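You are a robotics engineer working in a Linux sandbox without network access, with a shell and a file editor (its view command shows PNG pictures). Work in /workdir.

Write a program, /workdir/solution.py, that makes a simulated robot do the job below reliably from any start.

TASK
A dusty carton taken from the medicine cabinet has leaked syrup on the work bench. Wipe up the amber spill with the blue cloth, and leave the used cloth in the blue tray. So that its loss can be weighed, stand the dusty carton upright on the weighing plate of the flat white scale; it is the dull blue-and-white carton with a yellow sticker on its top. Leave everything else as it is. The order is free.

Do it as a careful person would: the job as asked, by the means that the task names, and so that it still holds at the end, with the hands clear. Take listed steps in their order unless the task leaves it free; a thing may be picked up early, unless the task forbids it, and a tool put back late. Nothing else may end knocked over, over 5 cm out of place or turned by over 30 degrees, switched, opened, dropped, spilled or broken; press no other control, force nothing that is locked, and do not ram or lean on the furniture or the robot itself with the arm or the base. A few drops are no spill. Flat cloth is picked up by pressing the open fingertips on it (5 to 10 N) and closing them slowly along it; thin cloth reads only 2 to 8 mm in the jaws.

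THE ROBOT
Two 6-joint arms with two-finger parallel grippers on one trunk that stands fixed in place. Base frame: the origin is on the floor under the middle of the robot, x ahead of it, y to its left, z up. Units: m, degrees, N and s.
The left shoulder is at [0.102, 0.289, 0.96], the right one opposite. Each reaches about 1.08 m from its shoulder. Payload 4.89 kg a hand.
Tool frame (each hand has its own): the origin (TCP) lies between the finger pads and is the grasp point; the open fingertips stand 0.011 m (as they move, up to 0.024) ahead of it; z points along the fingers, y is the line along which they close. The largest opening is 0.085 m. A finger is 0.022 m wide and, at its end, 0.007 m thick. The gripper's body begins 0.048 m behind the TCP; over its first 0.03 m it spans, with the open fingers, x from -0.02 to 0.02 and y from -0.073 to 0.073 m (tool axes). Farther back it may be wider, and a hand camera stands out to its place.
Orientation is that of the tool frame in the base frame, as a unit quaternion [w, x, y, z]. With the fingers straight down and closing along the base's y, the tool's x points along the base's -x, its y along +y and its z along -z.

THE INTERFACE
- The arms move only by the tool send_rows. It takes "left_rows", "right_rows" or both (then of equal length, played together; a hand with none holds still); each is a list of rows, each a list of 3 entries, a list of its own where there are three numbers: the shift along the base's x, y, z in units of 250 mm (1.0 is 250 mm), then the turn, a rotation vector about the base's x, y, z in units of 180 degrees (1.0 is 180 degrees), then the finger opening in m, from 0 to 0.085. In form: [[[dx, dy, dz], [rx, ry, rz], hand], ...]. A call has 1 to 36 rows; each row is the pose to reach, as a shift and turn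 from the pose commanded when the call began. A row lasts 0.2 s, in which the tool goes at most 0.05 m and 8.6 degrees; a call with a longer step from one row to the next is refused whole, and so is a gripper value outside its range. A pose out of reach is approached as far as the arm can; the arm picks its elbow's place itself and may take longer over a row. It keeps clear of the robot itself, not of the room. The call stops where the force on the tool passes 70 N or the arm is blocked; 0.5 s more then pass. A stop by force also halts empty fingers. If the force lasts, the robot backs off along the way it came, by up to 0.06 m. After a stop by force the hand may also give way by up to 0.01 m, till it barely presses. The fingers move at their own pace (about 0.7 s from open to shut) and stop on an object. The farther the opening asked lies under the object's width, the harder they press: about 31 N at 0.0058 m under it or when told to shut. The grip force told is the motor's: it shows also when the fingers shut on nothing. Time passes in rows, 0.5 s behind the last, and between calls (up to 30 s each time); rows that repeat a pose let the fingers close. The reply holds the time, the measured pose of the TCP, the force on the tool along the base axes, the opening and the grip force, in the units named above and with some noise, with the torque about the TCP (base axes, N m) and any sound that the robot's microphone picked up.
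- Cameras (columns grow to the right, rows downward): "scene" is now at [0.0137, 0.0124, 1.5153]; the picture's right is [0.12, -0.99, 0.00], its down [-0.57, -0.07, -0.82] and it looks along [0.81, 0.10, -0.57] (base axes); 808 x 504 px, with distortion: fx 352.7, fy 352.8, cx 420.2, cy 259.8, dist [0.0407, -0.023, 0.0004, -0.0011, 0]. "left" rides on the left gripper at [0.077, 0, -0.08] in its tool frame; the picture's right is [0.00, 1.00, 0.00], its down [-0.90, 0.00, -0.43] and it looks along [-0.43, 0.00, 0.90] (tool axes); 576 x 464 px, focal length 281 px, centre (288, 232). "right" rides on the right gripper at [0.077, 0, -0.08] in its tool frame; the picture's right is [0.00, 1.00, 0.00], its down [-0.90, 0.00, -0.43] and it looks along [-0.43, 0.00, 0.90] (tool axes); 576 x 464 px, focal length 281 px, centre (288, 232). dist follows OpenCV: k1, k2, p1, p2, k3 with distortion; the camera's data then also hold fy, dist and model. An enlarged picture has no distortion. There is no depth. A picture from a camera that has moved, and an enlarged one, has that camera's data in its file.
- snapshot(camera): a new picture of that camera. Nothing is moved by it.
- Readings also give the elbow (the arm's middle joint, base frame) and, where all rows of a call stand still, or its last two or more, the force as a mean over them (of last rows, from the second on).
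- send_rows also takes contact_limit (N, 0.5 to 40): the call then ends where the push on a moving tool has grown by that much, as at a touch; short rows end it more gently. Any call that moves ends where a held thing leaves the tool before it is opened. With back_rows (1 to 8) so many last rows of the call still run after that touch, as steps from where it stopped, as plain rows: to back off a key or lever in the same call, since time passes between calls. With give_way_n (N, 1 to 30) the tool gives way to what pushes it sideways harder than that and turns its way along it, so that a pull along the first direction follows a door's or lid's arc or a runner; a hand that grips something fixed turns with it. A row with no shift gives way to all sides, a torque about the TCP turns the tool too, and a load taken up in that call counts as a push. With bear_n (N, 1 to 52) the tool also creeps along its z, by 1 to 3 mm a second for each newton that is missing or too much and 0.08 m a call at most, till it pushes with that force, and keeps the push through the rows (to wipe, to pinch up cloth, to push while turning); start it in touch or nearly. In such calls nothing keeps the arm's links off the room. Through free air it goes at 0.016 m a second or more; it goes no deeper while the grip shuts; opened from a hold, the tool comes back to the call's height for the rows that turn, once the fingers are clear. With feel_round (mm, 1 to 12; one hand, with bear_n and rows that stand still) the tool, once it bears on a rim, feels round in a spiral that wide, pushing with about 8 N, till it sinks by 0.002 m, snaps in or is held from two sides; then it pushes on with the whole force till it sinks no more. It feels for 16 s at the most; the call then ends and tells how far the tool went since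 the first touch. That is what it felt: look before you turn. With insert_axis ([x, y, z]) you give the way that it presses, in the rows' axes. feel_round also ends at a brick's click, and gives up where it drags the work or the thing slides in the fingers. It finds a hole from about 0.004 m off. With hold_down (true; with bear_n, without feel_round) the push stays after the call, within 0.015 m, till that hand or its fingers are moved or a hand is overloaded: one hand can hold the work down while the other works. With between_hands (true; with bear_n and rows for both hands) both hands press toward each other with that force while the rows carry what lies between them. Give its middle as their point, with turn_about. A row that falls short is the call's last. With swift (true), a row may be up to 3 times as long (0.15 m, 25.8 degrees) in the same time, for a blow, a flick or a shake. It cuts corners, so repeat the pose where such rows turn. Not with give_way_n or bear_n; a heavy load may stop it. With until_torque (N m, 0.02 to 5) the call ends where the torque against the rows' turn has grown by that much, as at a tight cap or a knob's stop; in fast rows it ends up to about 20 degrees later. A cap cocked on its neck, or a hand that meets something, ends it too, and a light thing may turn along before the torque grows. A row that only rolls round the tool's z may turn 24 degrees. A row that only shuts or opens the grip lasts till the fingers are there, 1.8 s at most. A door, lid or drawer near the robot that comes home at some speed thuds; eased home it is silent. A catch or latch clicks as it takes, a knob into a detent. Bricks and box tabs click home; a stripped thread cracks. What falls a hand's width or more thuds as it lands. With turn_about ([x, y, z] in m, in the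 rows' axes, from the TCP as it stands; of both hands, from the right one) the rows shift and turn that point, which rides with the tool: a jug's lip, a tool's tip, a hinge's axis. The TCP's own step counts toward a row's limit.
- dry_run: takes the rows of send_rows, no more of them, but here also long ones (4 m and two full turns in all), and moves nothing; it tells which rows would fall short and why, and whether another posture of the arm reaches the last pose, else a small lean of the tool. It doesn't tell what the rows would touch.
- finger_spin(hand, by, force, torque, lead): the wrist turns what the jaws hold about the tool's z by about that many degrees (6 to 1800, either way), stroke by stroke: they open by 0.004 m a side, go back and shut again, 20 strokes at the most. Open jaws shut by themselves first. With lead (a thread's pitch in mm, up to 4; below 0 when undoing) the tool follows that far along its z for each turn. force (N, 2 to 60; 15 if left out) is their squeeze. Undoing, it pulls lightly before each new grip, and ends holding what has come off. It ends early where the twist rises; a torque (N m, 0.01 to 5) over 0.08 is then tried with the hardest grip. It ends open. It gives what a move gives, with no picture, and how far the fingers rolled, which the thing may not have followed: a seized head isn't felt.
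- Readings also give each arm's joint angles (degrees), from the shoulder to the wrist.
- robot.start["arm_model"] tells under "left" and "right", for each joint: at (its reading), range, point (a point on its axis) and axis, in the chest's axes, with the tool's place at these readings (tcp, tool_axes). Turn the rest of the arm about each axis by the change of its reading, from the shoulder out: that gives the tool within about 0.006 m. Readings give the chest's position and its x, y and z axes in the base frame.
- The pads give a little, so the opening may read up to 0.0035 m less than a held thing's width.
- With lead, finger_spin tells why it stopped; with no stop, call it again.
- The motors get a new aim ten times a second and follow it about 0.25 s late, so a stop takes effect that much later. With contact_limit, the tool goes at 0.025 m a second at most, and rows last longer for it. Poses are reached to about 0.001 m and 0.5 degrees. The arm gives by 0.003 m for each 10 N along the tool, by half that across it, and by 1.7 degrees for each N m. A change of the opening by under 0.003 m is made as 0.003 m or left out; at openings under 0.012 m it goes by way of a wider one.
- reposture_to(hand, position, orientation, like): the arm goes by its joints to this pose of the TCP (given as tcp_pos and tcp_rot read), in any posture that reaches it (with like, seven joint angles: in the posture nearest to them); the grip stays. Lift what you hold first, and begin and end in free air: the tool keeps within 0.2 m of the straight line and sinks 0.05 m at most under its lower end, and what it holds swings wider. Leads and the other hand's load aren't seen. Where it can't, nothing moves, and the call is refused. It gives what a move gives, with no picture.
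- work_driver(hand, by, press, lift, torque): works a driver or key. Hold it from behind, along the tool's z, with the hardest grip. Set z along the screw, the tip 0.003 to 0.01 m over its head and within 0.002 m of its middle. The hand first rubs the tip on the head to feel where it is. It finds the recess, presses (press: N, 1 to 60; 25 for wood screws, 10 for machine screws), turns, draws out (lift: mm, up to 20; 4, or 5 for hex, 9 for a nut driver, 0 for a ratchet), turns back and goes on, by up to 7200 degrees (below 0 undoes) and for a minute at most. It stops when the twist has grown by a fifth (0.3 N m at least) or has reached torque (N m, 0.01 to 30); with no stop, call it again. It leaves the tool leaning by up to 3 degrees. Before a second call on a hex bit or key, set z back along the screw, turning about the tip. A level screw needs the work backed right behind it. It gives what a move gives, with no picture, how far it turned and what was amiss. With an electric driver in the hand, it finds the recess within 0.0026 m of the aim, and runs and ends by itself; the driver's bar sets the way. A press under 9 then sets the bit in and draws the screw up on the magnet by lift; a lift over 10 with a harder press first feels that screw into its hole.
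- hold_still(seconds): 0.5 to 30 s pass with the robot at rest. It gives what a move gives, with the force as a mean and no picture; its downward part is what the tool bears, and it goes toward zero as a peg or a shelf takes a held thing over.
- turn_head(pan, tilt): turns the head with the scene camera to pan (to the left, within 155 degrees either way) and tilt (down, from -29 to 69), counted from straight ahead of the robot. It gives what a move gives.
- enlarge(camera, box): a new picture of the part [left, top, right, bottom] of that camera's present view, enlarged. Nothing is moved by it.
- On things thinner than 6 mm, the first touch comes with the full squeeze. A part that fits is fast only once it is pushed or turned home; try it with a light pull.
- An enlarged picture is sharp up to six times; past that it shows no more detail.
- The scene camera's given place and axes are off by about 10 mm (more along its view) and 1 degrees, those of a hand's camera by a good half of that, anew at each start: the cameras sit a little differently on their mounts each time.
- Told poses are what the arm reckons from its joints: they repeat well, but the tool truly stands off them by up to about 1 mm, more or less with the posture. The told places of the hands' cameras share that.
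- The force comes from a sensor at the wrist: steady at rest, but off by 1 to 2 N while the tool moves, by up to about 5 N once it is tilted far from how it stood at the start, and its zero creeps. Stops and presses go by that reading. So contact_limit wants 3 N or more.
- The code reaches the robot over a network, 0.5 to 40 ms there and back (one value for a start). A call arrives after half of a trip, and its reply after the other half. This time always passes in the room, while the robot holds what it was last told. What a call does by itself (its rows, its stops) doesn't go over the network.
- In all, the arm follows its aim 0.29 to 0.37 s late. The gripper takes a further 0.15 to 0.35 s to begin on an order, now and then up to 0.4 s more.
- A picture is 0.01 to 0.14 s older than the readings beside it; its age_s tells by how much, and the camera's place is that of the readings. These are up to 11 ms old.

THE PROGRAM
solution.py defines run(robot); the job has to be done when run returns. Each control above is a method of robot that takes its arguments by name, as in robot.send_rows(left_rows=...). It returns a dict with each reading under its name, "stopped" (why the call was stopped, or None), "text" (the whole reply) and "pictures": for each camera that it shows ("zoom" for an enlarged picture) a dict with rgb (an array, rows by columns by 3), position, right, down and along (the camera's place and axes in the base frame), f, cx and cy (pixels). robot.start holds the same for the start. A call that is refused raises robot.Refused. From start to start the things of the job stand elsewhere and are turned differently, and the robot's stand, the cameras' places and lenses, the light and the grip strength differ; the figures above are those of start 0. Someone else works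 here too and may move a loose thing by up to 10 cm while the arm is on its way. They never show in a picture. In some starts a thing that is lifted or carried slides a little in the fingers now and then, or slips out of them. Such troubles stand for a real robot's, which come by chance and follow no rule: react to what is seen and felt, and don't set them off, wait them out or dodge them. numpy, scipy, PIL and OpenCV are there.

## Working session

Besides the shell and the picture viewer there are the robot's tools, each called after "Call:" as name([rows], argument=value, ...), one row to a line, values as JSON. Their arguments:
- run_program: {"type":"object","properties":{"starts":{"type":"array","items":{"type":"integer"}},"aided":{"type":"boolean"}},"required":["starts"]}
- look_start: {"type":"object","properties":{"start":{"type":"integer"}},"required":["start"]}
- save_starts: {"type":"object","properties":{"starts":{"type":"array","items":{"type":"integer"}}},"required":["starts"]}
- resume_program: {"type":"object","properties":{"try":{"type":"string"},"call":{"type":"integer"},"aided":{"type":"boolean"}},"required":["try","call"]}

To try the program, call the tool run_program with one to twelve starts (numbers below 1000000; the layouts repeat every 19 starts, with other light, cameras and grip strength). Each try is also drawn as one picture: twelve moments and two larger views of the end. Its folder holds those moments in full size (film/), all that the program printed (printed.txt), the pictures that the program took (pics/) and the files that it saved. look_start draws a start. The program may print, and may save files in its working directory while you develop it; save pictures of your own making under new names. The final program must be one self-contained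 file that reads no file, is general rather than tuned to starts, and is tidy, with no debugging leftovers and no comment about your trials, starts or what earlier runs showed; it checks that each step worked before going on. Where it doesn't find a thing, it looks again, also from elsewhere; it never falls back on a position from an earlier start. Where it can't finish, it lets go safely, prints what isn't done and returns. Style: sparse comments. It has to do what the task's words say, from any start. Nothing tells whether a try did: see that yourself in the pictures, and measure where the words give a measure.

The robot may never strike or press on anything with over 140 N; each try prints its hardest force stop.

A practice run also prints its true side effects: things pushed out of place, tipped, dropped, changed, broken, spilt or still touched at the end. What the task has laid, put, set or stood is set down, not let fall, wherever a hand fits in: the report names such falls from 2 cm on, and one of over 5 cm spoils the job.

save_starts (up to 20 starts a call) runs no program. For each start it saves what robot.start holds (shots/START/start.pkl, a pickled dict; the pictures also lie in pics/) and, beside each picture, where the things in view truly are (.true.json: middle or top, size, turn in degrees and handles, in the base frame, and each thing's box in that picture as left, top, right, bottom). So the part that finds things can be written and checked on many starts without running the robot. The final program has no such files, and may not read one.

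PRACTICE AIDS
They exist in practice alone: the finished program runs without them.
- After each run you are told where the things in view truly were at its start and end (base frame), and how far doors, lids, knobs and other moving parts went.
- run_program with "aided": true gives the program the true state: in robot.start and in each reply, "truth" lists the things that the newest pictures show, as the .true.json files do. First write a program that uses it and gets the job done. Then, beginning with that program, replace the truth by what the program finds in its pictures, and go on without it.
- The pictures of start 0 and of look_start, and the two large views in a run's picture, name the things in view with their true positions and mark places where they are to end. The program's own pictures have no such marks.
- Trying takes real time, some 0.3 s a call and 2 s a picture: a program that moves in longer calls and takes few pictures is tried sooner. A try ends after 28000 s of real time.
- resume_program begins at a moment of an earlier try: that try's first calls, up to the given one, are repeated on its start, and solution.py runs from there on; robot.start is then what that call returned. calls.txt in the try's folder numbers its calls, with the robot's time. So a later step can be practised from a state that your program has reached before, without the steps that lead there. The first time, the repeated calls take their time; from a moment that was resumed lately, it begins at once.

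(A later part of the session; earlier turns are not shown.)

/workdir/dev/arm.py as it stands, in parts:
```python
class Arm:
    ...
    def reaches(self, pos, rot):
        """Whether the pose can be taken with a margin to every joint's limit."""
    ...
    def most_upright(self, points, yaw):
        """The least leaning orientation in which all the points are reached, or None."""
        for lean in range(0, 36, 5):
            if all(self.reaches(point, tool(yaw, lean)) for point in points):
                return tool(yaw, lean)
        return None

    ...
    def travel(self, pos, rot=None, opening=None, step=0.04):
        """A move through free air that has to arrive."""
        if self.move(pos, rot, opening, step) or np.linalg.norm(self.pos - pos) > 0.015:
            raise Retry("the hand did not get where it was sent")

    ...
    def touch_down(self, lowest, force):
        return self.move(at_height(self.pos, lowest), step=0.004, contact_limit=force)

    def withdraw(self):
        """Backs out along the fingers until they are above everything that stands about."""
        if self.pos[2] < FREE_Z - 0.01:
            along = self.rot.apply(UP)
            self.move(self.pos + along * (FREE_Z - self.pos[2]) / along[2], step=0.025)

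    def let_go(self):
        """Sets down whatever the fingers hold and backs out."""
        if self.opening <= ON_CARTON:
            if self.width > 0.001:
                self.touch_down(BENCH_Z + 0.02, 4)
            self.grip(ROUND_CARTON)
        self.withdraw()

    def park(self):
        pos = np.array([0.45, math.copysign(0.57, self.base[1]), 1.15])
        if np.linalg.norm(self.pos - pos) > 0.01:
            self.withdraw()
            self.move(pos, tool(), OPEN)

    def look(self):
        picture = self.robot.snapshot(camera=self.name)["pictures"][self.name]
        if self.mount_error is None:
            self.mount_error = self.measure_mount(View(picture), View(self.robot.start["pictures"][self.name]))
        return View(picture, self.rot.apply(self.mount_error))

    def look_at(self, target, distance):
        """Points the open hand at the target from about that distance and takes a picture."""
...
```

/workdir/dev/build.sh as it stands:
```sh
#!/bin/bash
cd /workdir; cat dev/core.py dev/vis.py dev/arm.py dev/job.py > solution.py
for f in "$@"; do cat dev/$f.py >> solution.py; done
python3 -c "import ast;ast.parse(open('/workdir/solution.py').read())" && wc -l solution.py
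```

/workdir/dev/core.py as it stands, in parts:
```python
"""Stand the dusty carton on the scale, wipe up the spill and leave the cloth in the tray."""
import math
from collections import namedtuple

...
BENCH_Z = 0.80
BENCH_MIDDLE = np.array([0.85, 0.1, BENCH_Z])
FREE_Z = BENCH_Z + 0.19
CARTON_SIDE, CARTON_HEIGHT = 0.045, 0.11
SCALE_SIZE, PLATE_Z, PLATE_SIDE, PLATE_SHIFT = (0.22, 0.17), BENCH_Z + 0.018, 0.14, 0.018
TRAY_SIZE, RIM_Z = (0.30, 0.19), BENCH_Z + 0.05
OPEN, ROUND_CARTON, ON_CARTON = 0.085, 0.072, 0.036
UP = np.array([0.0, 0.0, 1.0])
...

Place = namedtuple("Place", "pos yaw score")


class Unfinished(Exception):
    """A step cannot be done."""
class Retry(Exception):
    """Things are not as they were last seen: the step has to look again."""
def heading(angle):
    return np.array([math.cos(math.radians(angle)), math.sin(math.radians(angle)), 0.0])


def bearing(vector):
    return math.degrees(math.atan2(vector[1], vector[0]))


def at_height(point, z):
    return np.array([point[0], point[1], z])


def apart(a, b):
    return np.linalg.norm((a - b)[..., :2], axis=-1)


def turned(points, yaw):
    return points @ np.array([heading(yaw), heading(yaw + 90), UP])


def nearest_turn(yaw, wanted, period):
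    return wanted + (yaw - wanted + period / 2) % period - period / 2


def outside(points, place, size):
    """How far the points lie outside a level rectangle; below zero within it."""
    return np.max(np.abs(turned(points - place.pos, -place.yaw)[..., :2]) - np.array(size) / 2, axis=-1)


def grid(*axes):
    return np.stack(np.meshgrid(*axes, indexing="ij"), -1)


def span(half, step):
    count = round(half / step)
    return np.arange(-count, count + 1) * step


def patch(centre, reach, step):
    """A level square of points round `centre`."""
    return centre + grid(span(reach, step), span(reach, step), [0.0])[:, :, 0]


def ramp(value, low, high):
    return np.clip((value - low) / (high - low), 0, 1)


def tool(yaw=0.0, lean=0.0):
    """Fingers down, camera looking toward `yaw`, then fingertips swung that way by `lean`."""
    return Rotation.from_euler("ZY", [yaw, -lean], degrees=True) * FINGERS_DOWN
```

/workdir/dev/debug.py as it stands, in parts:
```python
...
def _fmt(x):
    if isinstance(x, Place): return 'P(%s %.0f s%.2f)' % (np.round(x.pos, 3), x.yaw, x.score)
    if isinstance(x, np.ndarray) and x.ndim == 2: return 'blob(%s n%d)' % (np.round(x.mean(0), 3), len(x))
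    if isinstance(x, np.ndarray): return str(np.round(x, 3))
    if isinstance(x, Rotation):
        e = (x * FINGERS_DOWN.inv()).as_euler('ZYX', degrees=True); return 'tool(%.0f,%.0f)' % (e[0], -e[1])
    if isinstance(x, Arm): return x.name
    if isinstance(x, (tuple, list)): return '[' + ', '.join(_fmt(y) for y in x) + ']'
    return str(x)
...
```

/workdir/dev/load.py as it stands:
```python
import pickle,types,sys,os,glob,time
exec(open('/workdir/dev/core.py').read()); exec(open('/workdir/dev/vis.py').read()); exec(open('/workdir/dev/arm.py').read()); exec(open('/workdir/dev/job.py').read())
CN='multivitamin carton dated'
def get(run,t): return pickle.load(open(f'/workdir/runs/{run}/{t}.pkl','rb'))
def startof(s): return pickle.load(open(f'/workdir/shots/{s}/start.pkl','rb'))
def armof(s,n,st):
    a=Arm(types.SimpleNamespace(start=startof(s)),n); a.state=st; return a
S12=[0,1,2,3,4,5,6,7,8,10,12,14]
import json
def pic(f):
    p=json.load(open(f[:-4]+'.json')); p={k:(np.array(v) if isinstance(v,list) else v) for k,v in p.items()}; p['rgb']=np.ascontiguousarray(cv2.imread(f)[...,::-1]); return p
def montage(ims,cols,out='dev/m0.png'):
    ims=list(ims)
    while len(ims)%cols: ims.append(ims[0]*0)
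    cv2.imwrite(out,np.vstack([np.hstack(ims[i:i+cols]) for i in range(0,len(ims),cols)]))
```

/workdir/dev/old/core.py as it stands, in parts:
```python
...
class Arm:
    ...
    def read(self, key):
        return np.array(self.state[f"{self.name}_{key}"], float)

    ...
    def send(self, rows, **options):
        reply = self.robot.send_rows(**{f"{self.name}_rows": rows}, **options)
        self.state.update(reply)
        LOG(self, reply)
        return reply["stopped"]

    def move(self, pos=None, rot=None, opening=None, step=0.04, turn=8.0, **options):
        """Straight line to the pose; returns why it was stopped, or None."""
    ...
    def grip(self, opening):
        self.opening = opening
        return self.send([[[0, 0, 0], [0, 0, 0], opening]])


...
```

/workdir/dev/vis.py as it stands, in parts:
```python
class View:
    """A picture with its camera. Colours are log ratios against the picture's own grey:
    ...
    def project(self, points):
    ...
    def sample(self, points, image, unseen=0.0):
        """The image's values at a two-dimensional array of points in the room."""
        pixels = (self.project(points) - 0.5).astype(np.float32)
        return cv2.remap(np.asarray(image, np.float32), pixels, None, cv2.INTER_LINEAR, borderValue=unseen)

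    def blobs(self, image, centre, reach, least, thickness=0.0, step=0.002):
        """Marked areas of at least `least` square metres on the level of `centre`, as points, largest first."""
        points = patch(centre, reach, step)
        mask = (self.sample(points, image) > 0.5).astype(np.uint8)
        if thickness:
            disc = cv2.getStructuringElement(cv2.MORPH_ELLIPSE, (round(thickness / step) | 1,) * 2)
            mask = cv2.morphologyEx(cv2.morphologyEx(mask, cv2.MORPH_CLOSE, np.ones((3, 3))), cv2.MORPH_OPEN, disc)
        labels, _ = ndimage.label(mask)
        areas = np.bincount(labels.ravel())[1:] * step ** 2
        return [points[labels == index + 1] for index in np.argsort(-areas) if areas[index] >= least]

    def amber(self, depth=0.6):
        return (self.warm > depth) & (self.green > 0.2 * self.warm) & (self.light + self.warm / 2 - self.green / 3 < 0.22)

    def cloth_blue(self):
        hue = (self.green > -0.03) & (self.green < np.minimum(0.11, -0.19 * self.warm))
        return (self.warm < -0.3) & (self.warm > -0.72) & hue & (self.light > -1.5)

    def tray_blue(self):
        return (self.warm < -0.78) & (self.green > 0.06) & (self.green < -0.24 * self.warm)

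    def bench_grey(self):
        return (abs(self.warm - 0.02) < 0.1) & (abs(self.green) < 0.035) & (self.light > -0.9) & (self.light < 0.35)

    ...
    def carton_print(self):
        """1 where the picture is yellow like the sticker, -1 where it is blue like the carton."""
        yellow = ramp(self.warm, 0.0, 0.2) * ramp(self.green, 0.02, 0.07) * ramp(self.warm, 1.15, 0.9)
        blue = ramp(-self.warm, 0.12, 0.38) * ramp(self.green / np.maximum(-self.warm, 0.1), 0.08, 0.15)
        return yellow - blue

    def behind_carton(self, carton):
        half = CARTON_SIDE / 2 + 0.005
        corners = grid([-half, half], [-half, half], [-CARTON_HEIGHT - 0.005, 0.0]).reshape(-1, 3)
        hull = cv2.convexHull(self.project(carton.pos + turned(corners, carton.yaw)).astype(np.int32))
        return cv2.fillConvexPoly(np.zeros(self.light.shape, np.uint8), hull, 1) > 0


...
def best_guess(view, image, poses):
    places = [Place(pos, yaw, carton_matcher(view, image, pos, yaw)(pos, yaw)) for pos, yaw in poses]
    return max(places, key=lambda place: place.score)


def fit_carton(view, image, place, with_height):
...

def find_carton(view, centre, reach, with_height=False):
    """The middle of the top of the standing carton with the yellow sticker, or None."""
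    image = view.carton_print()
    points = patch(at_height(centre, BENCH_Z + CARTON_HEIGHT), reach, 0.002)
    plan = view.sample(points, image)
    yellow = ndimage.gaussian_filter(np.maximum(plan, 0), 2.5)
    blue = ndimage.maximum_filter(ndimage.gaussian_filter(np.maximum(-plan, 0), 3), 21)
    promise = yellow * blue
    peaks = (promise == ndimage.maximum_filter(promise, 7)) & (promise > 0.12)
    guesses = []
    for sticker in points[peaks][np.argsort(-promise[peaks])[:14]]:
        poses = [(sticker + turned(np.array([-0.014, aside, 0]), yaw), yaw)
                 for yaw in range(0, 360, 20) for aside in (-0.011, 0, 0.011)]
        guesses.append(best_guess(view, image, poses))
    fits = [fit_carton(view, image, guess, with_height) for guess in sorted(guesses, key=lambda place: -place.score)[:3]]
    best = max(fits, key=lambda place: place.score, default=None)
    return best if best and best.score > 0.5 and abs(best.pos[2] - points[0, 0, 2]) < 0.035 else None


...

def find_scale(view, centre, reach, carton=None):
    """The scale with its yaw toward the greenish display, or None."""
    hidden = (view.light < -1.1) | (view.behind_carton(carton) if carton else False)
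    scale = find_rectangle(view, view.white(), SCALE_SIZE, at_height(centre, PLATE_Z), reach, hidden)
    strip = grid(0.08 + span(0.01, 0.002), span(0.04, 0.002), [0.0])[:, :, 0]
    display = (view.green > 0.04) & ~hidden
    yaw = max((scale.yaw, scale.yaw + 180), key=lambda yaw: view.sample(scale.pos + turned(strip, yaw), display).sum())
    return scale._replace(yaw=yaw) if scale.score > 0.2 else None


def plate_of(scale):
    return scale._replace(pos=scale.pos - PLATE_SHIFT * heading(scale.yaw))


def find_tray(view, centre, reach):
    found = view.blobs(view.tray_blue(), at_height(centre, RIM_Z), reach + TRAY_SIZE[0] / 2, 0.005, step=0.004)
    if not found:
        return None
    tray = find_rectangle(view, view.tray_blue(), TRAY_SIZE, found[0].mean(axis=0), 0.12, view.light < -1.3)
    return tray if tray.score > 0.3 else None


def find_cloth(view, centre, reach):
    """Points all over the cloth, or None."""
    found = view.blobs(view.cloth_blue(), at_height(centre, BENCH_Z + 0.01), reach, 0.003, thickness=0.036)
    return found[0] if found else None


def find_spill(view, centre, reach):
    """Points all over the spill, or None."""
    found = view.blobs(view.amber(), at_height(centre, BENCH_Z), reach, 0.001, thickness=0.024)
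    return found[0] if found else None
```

View /workdir/dev/m0.png

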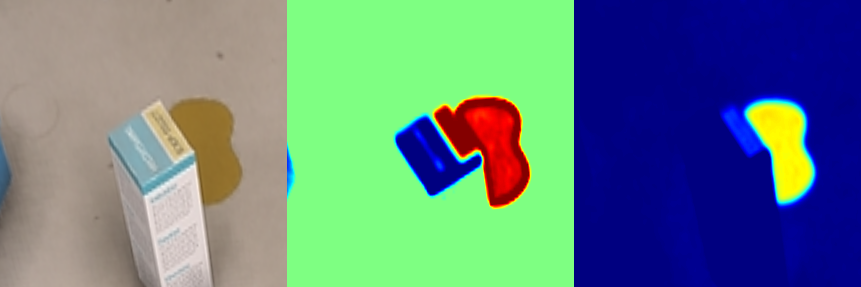

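```bash
cd /workdir; python3 - <<'E'
c=open('dev/core.py').read()
c=c.replace('''Place = namedtuple("Place", "pos yaw score")
''','''Place = namedtuple("Place", "pos yaw score")
Area = namedtuple("Area", "pos points")
''')
open('dev/core.py','w').write(c)
v=open('dev/vis.py').read()
v=v.replace('''        blue = ramp(-self.warm, 0.12, 0.38) * ramp(self.green / np.maximum(-self.warm, 0.1), 0.08, 0.15)
''','''        hue = self.green / np.maximum(-self.warm, 0.1)
        blue = ramp(-self.warm, 0.12, 0.38) * ramp(hue, 0.08, 0.15) * ramp(hue, 0.7, 0.5)
''')
v=v.replace('''    def blobs(self, image, centre, reach, least, thickness=0.0, step=0.002):
        """Marked areas of at least `least` square metres on the level of `centre`, as points, largest first."""
''','''    def areas(self, image, centre, reach, least, thickness=0.0, step=0.002):
        """Marked areas of at least `least` square metres on the level of `centre`, largest first."""
''').replace('''        areas = np.bincount(labels.ravel())[1:] * step ** 2
        return [points[labels == index + 1] for index in np.argsort(-areas) if areas[index] >= least]
''','''        sizes = np.bincount(labels.ravel())[1:] * step ** 2
        parts = [points[labels == index + 1] for index in np.argsort(-sizes) if sizes[index] >= least]
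        return [Area(part.mean(axis=0), part) for part in parts]
''').replace('view.blobs(','view.areas(').replace('found[0].mean(axis=0)','found[0].pos')
v=v.replace('''    """Points all over the cloth, or None."""
''','').replace('''    """Points all over the spill, or None."""
''','')
v=v.replace("def find_carton(view, centre, reach, with_height=False):","def find_carton(view, centre, reach):")
v=v.replace("[:14]]:","[:24]]:")
v=v.replace('''    fits = [fit_carton(view, image, guess, with_height) for guess in sorted(guesses, key=lambda place: -place.score)[:3]]
''','''    close = np.linalg.norm(view.origin - centre) < 0.5
    fits = [fit_carton(view, image, guess, close) for guess in sorted(guesses, key=lambda place: -place.score)[:4]]
''')
v=v.replace('''def find_scale(view, centre, reach, carton=None):
    """The scale with its yaw toward the greenish display, or None."""
''','''def find_scale(view, centre, reach, carton=None):
    """The scale with its yaw toward the greenish display, or None. A carton over it hides a part."""
''').replace("return scale._replace(yaw=yaw) if scale.score > 0.2 else None","return scale._replace(yaw=yaw) if scale.score > 0.28 else None")
v=v.replace('''def plate_of(scale):''','''def follow_scale(view, scale, carton):
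    """The scale's place in a newer view that shows enough of it, else the known one."""
    seen = find_scale(view, scale.pos, 0.11, carton)
    return seen._replace(yaw=nearest_turn(seen.yaw, scale.yaw, 180)) if seen else scale


def plate_of(scale):''')
v+='''

def carton_in_hand(view, tcp, yaw):
    """The carton's top, which can only have slid up or down between the fingers."""
    return best_guess(view, view.carton_print(), [(tcp + z * UP, yaw) for z in span(0.036, 0.0015)])
'''
open('dev/vis.py','w').write(v)
E
cat > dev/job.py <<'E'


def attempts(step, count=8):
    for _ in range(count):
        try:
            return step()
        except Retry as trouble:
            reason = trouble
    raise Unfinished(reason)


def need(found, reason):
    if found is None:
        raise Retry(reason)
    return found


def way_round(start, goal, obstacles):
    """A waypoint for a short way between two places that keeps off the obstacle points and the bench's front."""
    def cost(via):
        path = np.concatenate([np.linspace(start, via, 15), np.linspace(via, goal, 15)])
        gaps = apart(path[:, None], obstacles).min(axis=1, initial=1.0)
        return (apart(start, via) + apart(via, goal)) * (1 + 10 * np.mean(ramp(gaps, 0.06, 0.02)))

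    front = min(start[0], goal[0] - 0.06)
    return min((via for via in patch((start + goal) / 2, 0.24, 0.03).reshape(-1, 3) if via[0] >= front), key=cost)


def on_plate(carton, scale):
    return apart(carton.pos, plate_of(scale).pos) < PLATE_SIDE / 2 - CARTON_SIDE


class Job:
    def __init__(self, robot):
        self.robot = robot
        self.arms = [Arm(robot, "left"), Arm(robot, "right")]
        sight = BENCH_MIDDLE - robot.start["pictures"]["scene"]["position"]
        robot.turn_head(pan=bearing(sight), tilt=math.degrees(math.atan2(-sight[2], math.hypot(*sight[:2]))))
        self.head = View(robot.snapshot(camera="scene")["pictures"]["scene"])
        self.head_shift = np.zeros(3)
        self.overview = self.spill = self.tray = self.wiper = None
        self.crosswise = self.wiped_over = False

    # Looking

    def zoom(self, centre, half_depth, half_width):
        corners = centre + grid([-half_depth, half_depth], [-half_width, half_width], [0.0, 0.1]).reshape(-1, 3)
        pixels = np.clip(self.head.project(corners - self.head_shift), 0, self.head.size)
        box = [int(value) for value in (*pixels.min(axis=0), *pixels.max(axis=0))]
        return View(self.robot.enlarge(camera="scene", box=box)["pictures"]["zoom"], self.head_shift)

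    def nearest_arm(self, point):
        return min(self.arms, key=lambda arm: apart(arm.base, point))

    def clear_hands(self, but=None):
        for arm in self.arms:
            if arm is not but:
                arm.let_go()
                arm.park()

    def close_look(self, target, distance, arm=None):
        arm = arm or self.nearest_arm(target)
        self.clear_hands(but=arm)
        return arm.look_at(target, distance)

    def search(self, find):
        """Yields what is found on the whole bench, then part by part with the head and with the hands."""
        parts = [BENCH_MIDDLE + [0, y, 0] for y in (0, -0.3, 0.3)]
        self.clear_hands()
        self.overview = self.zoom(BENCH_MIDDLE, 0.25, 0.55)
        yield find(self.overview, BENCH_MIDDLE, 0.55)
        for part in parts:
            self.clear_hands()
            yield find(self.zoom(part, 0.25, 0.25), part, 0.3)
        for part in parts:
            yield find(self.close_look(part, 0.3), part, 0.35)

    def locate(self, find, name, distance, choose_arm):
        """Searches a thing and confirms it from close by: returns it, that view and the error of the first sight."""
        for rough in filter(None, self.search(find)):
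            view = self.close_look(rough.pos, distance, choose_arm(rough))
            found = find(view, rough.pos, 0.22)
            if found:
                return found, view, at_height(found.pos - rough.pos, 0)
        raise Unfinished(f"{name} is nowhere to be seen")

    # The carton

    def weigh_carton(self):
        scale, view, shift = self.locate(find_scale, "the scale", 0.23, lambda seen: self.nearest_arm(seen.pos))
        carton = find_carton(view, scale.pos, 0.12)
        if carton and on_plate(carton, scale):
            return
        marked = self.overview.amber() | self.overview.cloth_blue() | self.overview.tray_blue()
        areas = self.overview.areas(marked, BENCH_MIDDLE, 0.5, 0.0005, thickness=0.024, step=0.008)
        obstacles = np.concatenate([np.zeros((0, 3))] + [area.points + shift for area in areas])
        if carton is None:
            carton, _, _ = self.locate(find_carton, "the carton", 0.14, lambda seen: self.plan_grasp(seen, scale)[0])

        arm, carton, end_rot = self.take_carton(carton, scale)
        scale = self.carry_carton(arm, carton, scale, end_rot, obstacles)
        arm.let_go()
        view = arm.look()
        carton = need(find_carton(view, scale.pos, 0.12), "the carton does not stand")
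        if not on_plate(carton, follow_scale(view, scale, carton)):
            raise Retry("the carton stands off the plate")

    def plan_grasp(self, carton, scale):
        """The arm, the grasp and the orientations at both ends, with the least lean that reaches."""
        top = at_height(carton.pos, top_height(carton, scale))
        goal = at_height(plate_of(scale).pos, PLATE_Z + CARTON_HEIGHT)
        ahead = nearest_turn(carton.yaw, 0, 90)
        yaws = [ahead, ahead - math.copysign(90, ahead)]
        for yaw, lean in itertools.product(yaws[::-1] if self.crosswise else yaws, range(0, 41, 5)):
            # The carton's near edge has to stay clear of the knuckles.
            depth = (0.026 - CARTON_SIDE / 2 * math.sin(math.radians(lean))) / math.cos(math.radians(lean))
            grasp, rot = top - depth * UP, tool(yaw, lean)
            for arm in sorted(self.arms, key=lambda arm: apart(arm.base, goal)):
                if arm.reaches(grasp + 0.07 * UP, rot) and arm.reaches(grasp, rot):
                    for end_rot in (rot, tool(bearing(goal - arm.base), lean)):
                        if arm.reaches(goal + 0.05 * UP, end_rot) and arm.reaches(goal - depth * UP, end_rot):
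                            return arm, grasp, rot, end_rot
        raise Retry("the carton stands out of reach")

    def take_carton(self, carton, scale):
        arm, grasp, rot, end_rot = self.plan_grasp(carton, scale)
        for _ in range(5):
            if apart(arm.pos, grasp) > 0.25:
                self.close_look(carton.pos, 0.14, arm)
            arm.travel(grasp + 0.07 * UP, rot, ROUND_CARTON)
            view = arm.look()
            carton = need(find_carton(view, carton.pos, 0.17), "the carton is not where it was seen")
            sight = carton.pos - view.origin
            top = carton.pos + sight * (top_height(carton, scale) - carton.pos[2]) / sight[2]
            carton = fit_carton(view, view.carton_print(), carton._replace(pos=top), with_height=False)
            arm, grasp, rot, end_rot = self.plan_grasp(carton, scale)
            if apart(arm.pos, grasp) < 0.012 and (rot * arm.rot.inv()).magnitude() < 0.15:
                break
        else:
            raise Retry("the carton does not stay in one place")

        arm.travel(grasp + 0.05 * UP, rot)
        if arm.move(grasp, step=0.005, contact_limit=5):
            self.crosswise = not self.crosswise
            raise Retry("something is in the fingers' way")
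        seen = carton_in_hand(arm.look(), arm.pos, carton.yaw)
        if seen.score < 0.25 or abs(seen.pos[2] - carton.pos[2]) > 0.012:
            raise Retry("the carton is not between the fingers")
        arm.grip(ON_CARTON)
        if abs(arm.width - CARTON_SIDE) > 0.005:
            raise Retry("the fingers did not close on the carton's sides")
        return arm, carton, end_rot

    def carry_carton(self, arm, carton, scale, end_rot, obstacles):
        """Carries the carton to the plate just above the surface, watching in short legs how it sits in the fingers."""
        twist = carton.yaw - arm.yaw
        gripped = carton_in_hand(arm.look(), arm.pos, carton.yaw)
        misreading = gripped.pos[2] - carton.pos[2]
        route = [way_round(arm.pos, at_height(plate_of(scale).pos, arm.pos[2]), obstacles)]
        clearance = 0.01
        for _ in range(40):
            view = arm.look()
            carton = carton_in_hand(view, arm.pos, arm.yaw + twist)
            if apart(arm.pos, scale.pos) < 0.2:
                scale = follow_scale(view, scale, carton)
            goal = plate_of(scale).pos
            if apart(arm.pos, goal) < 0.008:
                return scale
            depth = max(carton.pos[2] - misreading, BENCH_Z + CARTON_HEIGHT) - arm.pos[2]
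            on_edge = abs(outside(arm.pos, scale, SCALE_SIZE)) < 0.75 * CARTON_SIDE
            if (depth < 0.008 or carton.score < 0.6 * gripped.score) and not on_edge:
                raise Retry("the carton slid in the fingers")

            route = [via for via in route if apart(arm.pos, via) > 0.02]
            aim = (route + [goal])[0]
            pos = arm.pos + (aim - arm.pos) * min(1.0, 0.05 / apart(arm.pos, aim))
            near_scale = min(outside(point, scale, SCALE_SIZE) for point in (arm.pos, pos)) < 0.06
            pos[2] = (PLATE_Z if near_scale else BENCH_Z) + clearance + CARTON_HEIGHT - depth
            share = min(1.0, 0.06 / apart(arm.pos, goal))
            rot = Rotation.from_rotvec(share * (end_rot * arm.rot.inv()).as_rotvec()) * arm.rot
            if pos[2] > arm.pos[2] + 0.005:
                arm.move(at_height(arm.pos, min(pos[2], arm.pos[2] + 0.015)), step=0.005)
            elif arm.move(pos, rot, step=0.005, contact_limit=3):
                clearance = min(clearance + 0.004, 0.03)
        raise Retry("the carton's way is blocked")

    # The cloth

    def holds_cloth(self):
        return self.wiper.opening == 0 and self.wiper.width > 0.001

    def check_cloth(self):
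        if not self.holds_cloth():
            raise Retry("the cloth slipped")

    def carry_cloth(self, pos, rot=None):
        self.wiper.move(pos, rot, step=0.035)
        self.check_cloth()

    def take_cloth(self):
        arm = self.wiper
        cloth, view, _ = self.locate(find_cloth, "the cloth", 0.2, lambda _: arm)
        for _ in range(3):
            pinch, rot = self.plan_pinch(view, cloth.pos)
            arm.travel(pinch - 0.1 * rot.apply(UP), rot)
            view = arm.look()
            before, cloth = cloth, need(find_cloth(view, cloth.pos, 0.25), "the cloth is not where it was seen")
            if apart(cloth.pos, before.pos) < 0.025:
                break
        arm.travel(pinch + 0.045 * UP, step=0.02)
        if not arm.touch_down(BENCH_Z, 5) or arm.pos[2] > BENCH_Z + 0.045:
            raise Retry("the fingers did not come down on the cloth")
        arm.send([(np.zeros(3), np.zeros(3), opening) for opening in np.r_[np.linspace(OPEN, 0, 13), 0]], bear_n=6)
        arm.withdraw()
        self.check_cloth()

    def plan_pinch(self, view, middle):
        """A pinch near the cloth's middle with both fingertips on it and nothing else under the hand."""
        blue = view.cloth_blue()
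        clutter = ~(blue | view.bench_grey() | view.tray_blue() | view.amber(0.1) | (view.light < -0.9))
        tips = grid(span(0.02, 0.01), span(0.05, 0.01), [0.0]).reshape(-1, 3)
        hand = grid(span(0.07, 0.01) - 0.04, span(0.085, 0.01), [0.03]).reshape(-1, 3)
        spots, options = patch(middle, 0.08, 0.01).reshape(-1, 1, 3), []
        for swing in (0, -15, 15):
            yaw = bearing(middle - self.wiper.base) + swing
            touched = spots + turned(tips, yaw)
            costs = (apart(spots[:, 0], middle) + abs(swing) / 3000
                     + 0.1 * view.sample(touched, ~blue).mean(axis=1)
                     + 0.5 * (abs(outside(touched, self.tray, TRAY_SIZE)) < 0.015).mean(axis=1)
                     + 0.5 * view.sample(spots + turned(hand, yaw), clutter).mean(axis=1))
            options += [(cost, spot, yaw) for cost, spot in zip(costs, spots[:, 0])]
        limits = {}
        for _, spot, yaw in sorted(options, key=lambda option: option[0]):
            stretch = apart(spot, self.wiper.base)
            if stretch < limits.get(yaw, math.inf):
                rot = self.wiper.most_upright([spot + 0.05 * UP, spot], yaw)
                if rot is not None:
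                    return spot, rot
                limits[yaw] = stretch - 0.003
        raise Retry("the cloth lies out of reach")

    def locate_tray(self):
        self.tray, _, _ = self.locate(find_tray, "the tray", 0.27, lambda seen: self.nearest_arm(seen.pos))
        self.wiper = self.nearest_arm(self.tray.pos)

    def locate_spill(self):
        """Finds the spill with the hand and lines the head's pictures up with that."""
        self.spill, _, shift = self.locate(find_spill, "the spill", 0.22, lambda _: self.wiper)
        self.head_shift = self.head_shift + shift

    def puddles(self):
        """What is left of the spill, largest first, seen with the cloth held aside."""
        self.carry_cloth(at_height(self.wiper.pos, FREE_Z))
        for aside in (0.2, 0.3):
            self.carry_cloth(self.spill.pos + [0.0, math.copysign(aside, self.wiper.base[1]), 0.21])
            view = self.zoom(self.spill.pos, 0.14, 0.14)
            if view.sample(self.spill.points[None], view.bench_grey() | view.amber(0.1)).mean() > 0.85:
                found = view.areas(view.amber(), self.spill.pos, 0.14, 6e-6, step=0.001)
                # A mere drop is not worth shoving the tray for.
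                return [area for area in found if len(area.points) > 30 or outside(area.pos, self.tray, TRAY_SIZE) > 0.06]
        raise Retry("the place of the spill is hidden")

    def rub(self, path):
        """Lowers the cloth at the path's start and draws it along, pressing it to the bench."""
        arm = self.wiper
        farthest = max(path, key=lambda point: apart(point, arm.base))
        rot = need(arm.most_upright([farthest + 0.09 * UP], 0), "the spill lies out of reach")
        self.carry_cloth(at_height(path[0], arm.pos[2]), rot)
        self.carry_cloth(path[0] + 0.075 * UP)
        arm.touch_down(BENCH_Z + 0.01, 5)
        for first in range(0, len(path), 36):
            self.check_cloth()
            arm.send([(at_height(point - arm.pos, 0), np.zeros(3), 0) for point in path[first:first + 36]], bear_n=8)
        self.carry_cloth(arm.pos + 0.06 * UP)

    def wipe_spill(self):
        """Dabs up each puddle, since a stroke would push it ahead, then wipes the damp place from the outside in."""
        if self.spill is None:
            self.locate_tray()
            self.locate_spill()
        if not self.holds_cloth():
            self.take_cloth()
        middle = self.spill.pos
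        room = outside(middle, self.tray, TRAY_SIZE) - 0.06
        radius = min(apart(self.spill.points, middle).max() + 0.015, max(room, 0.02))
        for _ in range(10):
            puddles = self.puddles()
            for puddle in puddles[:4]:
                self.rub([puddle.pos + 0.012 * min(1, row / 8) * heading(30 * row) for row in range(20)])
            if not puddles:
                if self.wiped_over:
                    return
                self.rub([middle + radius * min(1, (72 - row) / 45) * heading(13 * row) for row in range(72)])
                self.wiped_over = True
        raise Unfinished("syrup is left on the bench")

    def stow_cloth(self):
        if self.tray is None:
            self.locate_tray()
        if not self.holds_cloth():
            self.take_cloth()
        arm = self.wiper
        for _ in range(3):
            above = self.tray.pos + 0.17 * UP
            rot = arm.most_upright([above, at_height(above, BENCH_Z)], bearing(above - arm.base))
            self.carry_cloth(at_height(arm.pos, above[2]))
            self.carry_cloth(above, need(rot, "the tray stands out of reach"))
            self.tray = find_tray(arm.look(), self.tray.pos, 0.15) or self.tray
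            if apart(self.tray.pos, arm.pos) < 0.02:
                break
        self.carry_cloth(at_height(arm.pos, RIM_Z + 0.035))
        arm.let_go()
        view = arm.look_at(self.tray.pos, 0.27)
        self.tray = need(find_tray(view, self.tray.pos, 0.15), "the tray is not where it was seen")
        cloth = need(find_cloth(view, self.tray.pos, 0.3), "the cloth is not in the tray")
        if np.mean(outside(cloth.points, self.tray, TRAY_SIZE) > 0.01) > 0.05:
            raise Retry("the cloth hangs out of the tray")


def run(robot):
    job = Job(robot)
    weigh = (job.weigh_carton, "standing the carton on the scale")
    wipe = (job.wipe_spill, "wiping up the spill")
    stow = (job.stow_cloth, "leaving the cloth in the tray")
    not_done = {}
    # The carton goes first to clear the place of the spill, and is checked again at the end.
    for step, name in (weigh, wipe, stow, weigh):
        try:
            attempts(step)
            not_done.pop(name, None)
        except (Unfinished, robot.Refused) as reason:
            not_done[name] = reason
    job.clear_hands()
    for name, reason in not_done.items():
        print(f"Not done: {name} ({reason}).")
E
python3 - <<'E'
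c=open('/workdir/dev/core.py').read().replace("import math\n","import itertools\nimport math\n"); open('/workdir/dev/core.py','w').write(c)
v=open('/workdir/dev/vis.py').read().replace('''def find_tray(''','''def top_height(carton, scale):
    return CARTON_HEIGHT + (PLATE_Z if outside(carton.pos, scale, SCALE_SIZE) < 0 else BENCH_Z)


def find_tray('''); open('/workdir/dev/vis.py','w').write(v)
d=open('/workdir/dev/debug.py').read().replace("    if isinstance(x, np.ndarray) and x.ndim == 2: return 'blob(%s n%d)' % (np.round(x.mean(0), 3), len(x))","    if isinstance(x, Area): return 'A(%s n%d)' % (np.round(x.pos[:2], 3), len(x.points))"); open('/workdir/dev/debug.py','w').write(d)
E
dev/build.sh debug; cat > dev/t13.py <<'E'
exec(open('/workdir/dev/load.py').read())
for d in sorted(glob.glob('runs/00[67]_start*')):
    s=int(d.split('start')[1]); f=sorted(glob.glob(d+'/pics/*zoom.png'))[0]; v=View(pic(f)); t0=time.time()
    c=find_carton(v,BENCH_MIDDLE,0.55); t1=time.time()-t0
    m=v.behind_carton(c); v.warm[m]=0; v.green[m]=0
    src=open('dev/vis.py').read()
    c2=eval("find_carton")(v,BENCH_MIDDLE,0.55)
    print(s,c.pos[:2].round(2),'%.2f'%c.score,c2 and '%.2f'%c2.score,'%.1fs'%t1,end=' | ')
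E
python3 dev/t13.py
```

```text
838 solution.py
100 [ 0.85 -0.07] 0.84 0.55 0.7s | 101 [ 0.9  -0.07] 0.81 0.53 0.6s | 103 [0.73 0.22] 0.89 None 0.6s | 108 [0.63 0.16] 0.80 None 0.7s | 114 [0.65 0.14] 0.80 None 0.7s | 115 [ 0.69 -0.06] 0.87 None 0.6s | 116 [0.67 0.01] 0.81 None 0.6s | 117 [0.63 0.06] 0.85 None 0.7s | 118 [0.64 0.07] 0.82 0.54 0.7s | 121 [0.86 0.06] 0.79 None 0.7s | 123 [ 0.82 -0.05] 0.88 None 0.6s | 124 [ 0.89 -0.04] 0.77 None 0.7s | 125 [0.71 0.02] 0.90 None 0.8s | 126 [ 0.92 -0.02] 0.86 None 0.6s | 128 [ 0.8 -0.1] 0.78 0.51 0.7s | 129 [ 0.79 -0.06] 0.81 None 0.6s | 
```

```bash
cd /workdir; wc -l dev/*.py solution.py; cat dev/build.sh; cat dev/core.py dev/vis.py
```

```text
   153 dev/arm.py
    52 dev/base.py
    16 dev/cal1.py
    82 dev/core.py
    46 dev/debug.py
    33 dev/e1.py
    29 dev/e2.py
    25 dev/e3.py
    68 dev/e4.py
   335 dev/job.py
    15 dev/load.py
    14 dev/mont.py
    46 dev/stat1.py
    11 dev/summ.py
    14 dev/t1.py
    13 dev/t10.py
     7 dev/t11.py
    10 dev/t12.py
     8 dev/t13.py
    17 dev/t2.py
    17 dev/t3.py
    14 dev/t4.py
    11 dev/t5.py
    20 dev/t6.py
    14 dev/t7.py
    15 dev/t8.py
    14 dev/t9.py
   222 dev/vis.py
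   838 solution.py
  2159 total
#!/bin/bash
cd /workdir; cat dev/core.py dev/vis.py dev/arm.py dev/job.py > solution.py
for f in "$@"; do cat dev/$f.py >> solution.py; done
python3 -c "import ast;ast.parse(open('/workdir/solution.py').read())" && wc -l solution.py
"""Stand the dusty carton on the scale, wipe up the spill and leave the cloth in the tray."""
import itertools
import math
from collections import namedtuple

import cv2
import numpy as np
from scipy import ndimage, optimize
from scipy.spatial.transform import Rotation

BENCH_Z = 0.80
BENCH_MIDDLE = np.array([0.85, 0.1, BENCH_Z])
FREE_Z = BENCH_Z + 0.19
CARTON_SIDE, CARTON_HEIGHT = 0.045, 0.11
SCALE_SIZE, PLATE_Z, PLATE_SIDE, PLATE_SHIFT = (0.22, 0.17), BENCH_Z + 0.018, 0.14, 0.018
TRAY_SIZE, RIM_Z = (0.30, 0.19), BENCH_Z + 0.05
OPEN, ROUND_CARTON, ON_CARTON = 0.085, 0.072, 0.036
UP = np.array([0.0, 0.0, 1.0])
FINGERS_DOWN = Rotation.from_quat([0, 1, 0, 0])

Place = namedtuple("Place", "pos yaw score")
Area = namedtuple("Area", "pos points")


class Unfinished(Exception):
    """A step cannot be done."""


class Retry(Exception):
    """Things are not as they were last seen: the step has to look again."""


def heading(angle):
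    return np.array([math.cos(math.radians(angle)), math.sin(math.radians(angle)), 0.0])


def bearing(vector):
    return math.degrees(math.atan2(vector[1], vector[0]))


def at_height(point, z):
    return np.array([point[0], point[1], z])


def apart(a, b):
    return np.linalg.norm((a - b)[..., :2], axis=-1)


def turned(points, yaw):
    return points @ np.array([heading(yaw), heading(yaw + 90), UP])


def nearest_turn(yaw, wanted, period):
    return wanted + (yaw - wanted + period / 2) % period - period / 2


def outside(points, place, size):
    """How far the points lie outside a level rectangle; below zero within it."""
    return np.max(np.abs(turned(points - place.pos, -place.yaw)[..., :2]) - np.array(size) / 2, axis=-1)


def grid(*axes):
    return np.stack(np.meshgrid(*axes, indexing="ij"), -1)


def span(half, step):
    count = round(half / step)
    return np.arange(-count, count + 1) * step


def patch(centre, reach, step):
    """A level square of points round `centre`."""
    return centre + grid(span(reach, step), span(reach, step), [0.0])[:, :, 0]


def ramp(value, low, high):
    return np.clip((value - low) / (high - low), 0, 1)


def tool(yaw=0.0, lean=0.0):
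    """Fingers down, camera looking toward `yaw`, then fingertips swung that way by `lean`."""
    return Rotation.from_euler("ZY", [yaw, -lean], degrees=True) * FINGERS_DOWN


class View:
    """A picture with its camera. Colours are log ratios against the picture's own grey:
    warm (red over blue), green (over the other two) and light."""

    def __init__(self, picture, shift=np.zeros(3)):
        self.picture = picture
        self.axes = np.array([picture["right"], picture["down"], picture["along"]])
        self.origin = picture["position"] + shift
        self.size = np.array(picture["rgb"].shape[1::-1])
        red, green, blue = cv2.split(np.log(cv2.GaussianBlur(picture["rgb"].astype(np.float32), (0, 0), 0.8) + 4))
        colours = np.dstack([red - blue, green - (red + blue) / 2, (red + green + blue) / 3])
        grey = np.all(np.abs(colours - [0.05, 0.0, 4.8]) < [0.3, 0.08, 0.65], axis=-1)
        colours -= np.median(colours[grey] if grey.any() else colours.reshape(-1, 3), axis=0)
        self.warm, self.green, self.light = cv2.split(colours)

    def project(self, points):
        x, y, z = np.moveaxis((points - self.origin) @ self.axes.T, -1, 0)
        x, y = x / np.maximum(z, 1e-3), y / np.maximum(z, 1e-3)
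        if "dist" in self.picture:
            k1, k2, p1, p2, k3 = self.picture["dist"]
            r2 = np.minimum(x * x + y * y, 3.0)
            k = 1 + r2 * (k1 + r2 * (k2 + r2 * k3))
            x, y = x * k + 2 * p1 * x * y + p2 * (r2 + 2 * x * x), y * k + p1 * (r2 + 2 * y * y) + 2 * p2 * x * y
        f = self.picture["f"]
        return np.stack([self.picture["cx"] + f * x, self.picture["cy"] + self.picture.get("fy", f) * y], -1)

    def sample(self, points, image, unseen=0.0):
        """The image's values at a two-dimensional array of points in the room."""
        pixels = (self.project(points) - 0.5).astype(np.float32)
        return cv2.remap(np.asarray(image, np.float32), pixels, None, cv2.INTER_LINEAR, borderValue=unseen)

    def areas(self, image, centre, reach, least, thickness=0.0, step=0.002):
        """Marked areas of at least `least` square metres on the level of `centre`, largest first."""
        points = patch(centre, reach, step)
        mask = (self.sample(points, image) > 0.5).astype(np.uint8)
        if thickness:
            disc = cv2.getStructuringElement(cv2.MORPH_ELLIPSE, (round(thickness / step) | 1,) * 2)
            mask = cv2.morphologyEx(cv2.morphologyEx(mask, cv2.MORPH_CLOSE, np.ones((3, 3))), cv2.MORPH_OPEN, disc)
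        labels, _ = ndimage.label(mask)
        sizes = np.bincount(labels.ravel())[1:] * step ** 2
        parts = [points[labels == index + 1] for index in np.argsort(-sizes) if sizes[index] >= least]
        return [Area(part.mean(axis=0), part) for part in parts]

    def amber(self, depth=0.6):
        return (self.warm > depth) & (self.green > 0.2 * self.warm) & (self.light + self.warm / 2 - self.green / 3 < 0.22)

    def cloth_blue(self):
        hue = (self.green > -0.03) & (self.green < np.minimum(0.11, -0.19 * self.warm))
        return (self.warm < -0.3) & (self.warm > -0.72) & hue & (self.light > -1.5)

    def tray_blue(self):
        return (self.warm < -0.78) & (self.green > 0.06) & (self.green < -0.24 * self.warm)

    def bench_grey(self):
        return (abs(self.warm - 0.02) < 0.1) & (abs(self.green) < 0.035) & (self.light > -0.9) & (self.light < 0.35)

    def white(self):
        return ramp(self.light, -0.3, 0.6) * ramp(abs(self.green), 0.07, 0.04) * ramp(abs(self.warm + 0.1), 0.3, 0.2)

    def carton_print(self):
        """1 where the picture is yellow like the sticker, -1 where it is blue like the carton."""
        yellow = ramp(self.warm, 0.0, 0.2) * ramp(self.green, 0.02, 0.07) * ramp(self.warm, 1.15, 0.9)
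        hue = self.green / np.maximum(-self.warm, 0.1)
        blue = ramp(-self.warm, 0.12, 0.38) * ramp(hue, 0.08, 0.15) * ramp(hue, 0.7, 0.5)
        return yellow - blue

    def behind_carton(self, carton):
        half = CARTON_SIDE / 2 + 0.005
        corners = grid([-half, half], [-half, half], [-CARTON_HEIGHT - 0.005, 0.0]).reshape(-1, 3)
        hull = cv2.convexHull(self.project(carton.pos + turned(corners, carton.yaw)).astype(np.int32))
        return cv2.fillConvexPoly(np.zeros(self.light.shape, np.uint8), hull, 1) > 0


def carton_model():
    """Points on and just round the faces of the carton (origin at the top's middle, x toward the sticker),
    with their face's normal, the normal of a face that would hide them, and their print."""
    half, parts = CARTON_SIDE / 2, []
    across = np.arange(-half - 0.00225, half + 0.003, 0.0015)
    a, b = grid(across, across).reshape(-1, 2).T
    beyond = np.column_stack([np.sign(a) * (abs(a) > half), np.sign(b) * (abs(b) > half), 0 * a])
    ink = 1.0 * ((a > 0.007) & (a < 0.021) & (abs(b) < 0.021)) - (a < 0.006)
    parts.append((np.column_stack([a, b, 0 * a]), UP + 0 * beyond, beyond, ink))
    depths = np.r_[np.arange(0.0007, 0.045, 0.0014), np.arange(0.047, CARTON_HEIGHT, 0.005)]
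    b, down = grid(across, depths).reshape(-1, 2).T
    for side in range(4):
        ink = -1.0 * (down < 0.0056)
        if side == 0:
            ink = -1.0 * ((down < 0.038 - b / 4) | (down > 0.098) | ((down < 0.082) & (down > 0.073 - b / 3)))
            ink[(abs(down - 0.032) < 0.006) & (abs(b) < 0.0185)] = 1
        normal, right = heading(90 * side), heading(90 * side + 90)
        beyond = np.outer(np.sign(b) * (abs(b) > half), right)
        parts.append((half * normal + np.outer(b, right) - np.outer(down, UP), normal + 0 * beyond, beyond, ink))
    points, normals, beyond, ink = (np.concatenate(column) for column in zip(*parts))
    edges = np.abs(beyond).sum(axis=1)
    return [column[edges < 1.2] for column in (points, normals, beyond, ink * (edges == 0))]


CARTON_MODEL = carton_model()


def carton_matcher(view, image, pos, yaw):
    """A function that scores places near this one by how well the picture shows the carton there."""
    points, normals, beyond, ink = CARTON_MODEL
    sight = turned(view.origin - pos, -yaw) - points
    weight = np.sum(sight * normals, axis=1) / np.linalg.norm(sight, axis=1)
    pixels = view.project(pos + turned(points, yaw))
    shown = (weight > 0.1) & (np.sum(sight * beyond, axis=1) <= 0) & np.all((pixels > 4) & (pixels < view.size - 4), axis=1)
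    points, weight, ink = points[shown], weight[shown], ink[shown]
    total = weight @ ink ** 2

    def score(pos, yaw):
        if total < 60:
            return 0.0
        return 1 - weight @ (view.sample((pos + turned(points, yaw))[None], image)[0] - ink) ** 2 / total

    return score


def best_guess(view, image, poses):
    places = [Place(pos, yaw, carton_matcher(view, image, pos, yaw)(pos, yaw)) for pos, yaw in poses]
    return max(places, key=lambda place: place.score)


def fit_carton(view, image, place, with_height):
    steps = np.array([[0.003, 0, 0, 0], [0, 0.003, 0, 0], [0, 0, 0, 5.0]])
    if with_height:
        steps = np.vstack([steps, np.r_[0.04 * (place.pos - view.origin), 0]])
    pose = np.r_[place.pos, place.yaw]
    options = dict(initial_simplex=np.eye(len(steps) + 1, len(steps), -1), xatol=0.03, fatol=1e-3)
    for _ in range(2):
        score = carton_matcher(view, image, pose[:3], pose[3])
        result = optimize.minimize(lambda v: -score(pose[:3] + v @ steps[:, :3], pose[3] + v @ steps[:, 3]),
                                   np.zeros(len(steps)), method="Nelder-Mead", options=options)
        pose = pose + result.x @ steps
    return Place(pose[:3], pose[3], -result.fun)


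def find_carton(view, centre, reach):
    """The middle of the top of the standing carton with the yellow sticker, or None."""
    image = view.carton_print()
    points = patch(at_height(centre, BENCH_Z + CARTON_HEIGHT), reach, 0.002)
    plan = view.sample(points, image)
    yellow = ndimage.gaussian_filter(np.maximum(plan, 0), 2.5)
    blue = ndimage.maximum_filter(ndimage.gaussian_filter(np.maximum(-plan, 0), 3), 21)
    promise = yellow * blue
    peaks = (promise == ndimage.maximum_filter(promise, 7)) & (promise > 0.12)
    guesses = []
    for sticker in points[peaks][np.argsort(-promise[peaks])[:24]]:
        poses = [(sticker + turned(np.array([-0.014, aside, 0]), yaw), yaw)
                 for yaw in range(0, 360, 20) for aside in (-0.011, 0, 0.011)]
        guesses.append(best_guess(view, image, poses))
    close = np.linalg.norm(view.origin - centre) < 0.5
    fits = [fit_carton(view, image, guess, close) for guess in sorted(guesses, key=lambda place: -place.score)[:4]]
    best = max(fits, key=lambda place: place.score, default=None)
    return best if best and best.score > 0.5 and abs(best.pos[2] - points[0, 0, 2]) < 0.035 else None


def find_rectangle(view, image, size, centre, reach, hidden=False):
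    """The place of a level rectangle inside whose outline `image` is higher than outside. Yaw is its long way."""
    image = np.where(hidden, np.nan, image).astype(np.float32)
    sides = [(sign * np.eye(3)[axis], np.eye(3)[1 - axis]) for axis in (0, 1) for sign in (-1, 1)]
    best = Place(centre, 0.0, 0.0)
    for reach, step, swing, turn, gap, count in ((reach, 0.012, 90, 9, 0.012, 6), (0.016, 0.002, 7.5, 1.5, 0.004, 14)):
        along = np.linspace(-0.85, 0.85, count)
        outward = np.repeat([normal for normal, _ in sides], count, axis=0)
        rim = np.concatenate([(normal + np.outer(along, way)) * [*size, 0] / 2 for normal, way in sides])
        places, tries = patch(best.pos, reach, step).reshape(-1, 1, 3), []
        for yaw in best.yaw + span(swing, turn):
            inner, outer = (view.sample(places + turned(rim + sign * gap * outward, yaw), image, np.nan) for sign in (-1, 1))
            score = np.nan_to_num(inner - outer).mean(axis=1)
            tries.append(Place(places[np.argmax(score), 0], yaw, score.max()))
        best = max(tries, key=lambda place: place.score)
    return best


def find_scale(view, centre, reach, carton=None):
    """The scale with its yaw toward the greenish display, or None. A carton over it hides a part."""
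    hidden = (view.light < -1.1) | (view.behind_carton(carton) if carton else False)
    scale = find_rectangle(view, view.white(), SCALE_SIZE, at_height(centre, PLATE_Z), reach, hidden)
    strip = grid(0.08 + span(0.01, 0.002), span(0.04, 0.002), [0.0])[:, :, 0]
    display = (view.green > 0.04) & ~hidden
    yaw = max((scale.yaw, scale.yaw + 180), key=lambda yaw: view.sample(scale.pos + turned(strip, yaw), display).sum())
    return scale._replace(yaw=yaw) if scale.score > 0.28 else None


def follow_scale(view, scale, carton):
    """The scale's place in a newer view that shows enough of it, else the known one."""
    seen = find_scale(view, scale.pos, 0.11, carton)
    return seen._replace(yaw=nearest_turn(seen.yaw, scale.yaw, 180)) if seen else scale


def plate_of(scale):
    return scale._replace(pos=scale.pos - PLATE_SHIFT * heading(scale.yaw))


def top_height(carton, scale):
    return CARTON_HEIGHT + (PLATE_Z if outside(carton.pos, scale, SCALE_SIZE) < 0 else BENCH_Z)


def find_tray(view, centre, reach):
    found = view.areas(view.tray_blue(), at_height(centre, RIM_Z), reach + TRAY_SIZE[0] / 2, 0.005, step=0.004)
    if not found:
        return None
    tray = find_rectangle(view, view.tray_blue(), TRAY_SIZE, found[0].pos, 0.12, view.light < -1.3)
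    return tray if tray.score > 0.3 else None


def find_cloth(view, centre, reach):
    found = view.areas(view.cloth_blue(), at_height(centre, BENCH_Z + 0.01), reach, 0.003, thickness=0.036)
    return found[0] if found else None


def find_spill(view, centre, reach):
    found = view.areas(view.amber(), at_height(centre, BENCH_Z), reach, 0.001, thickness=0.024)
    return found[0] if found else None


def carton_in_hand(view, tcp, yaw):
    """The carton's top, which can only have slid up or down between the fingers."""
    return best_guess(view, view.carton_print(), [(tcp + z * UP, yaw) for z in span(0.036, 0.0015)])
```

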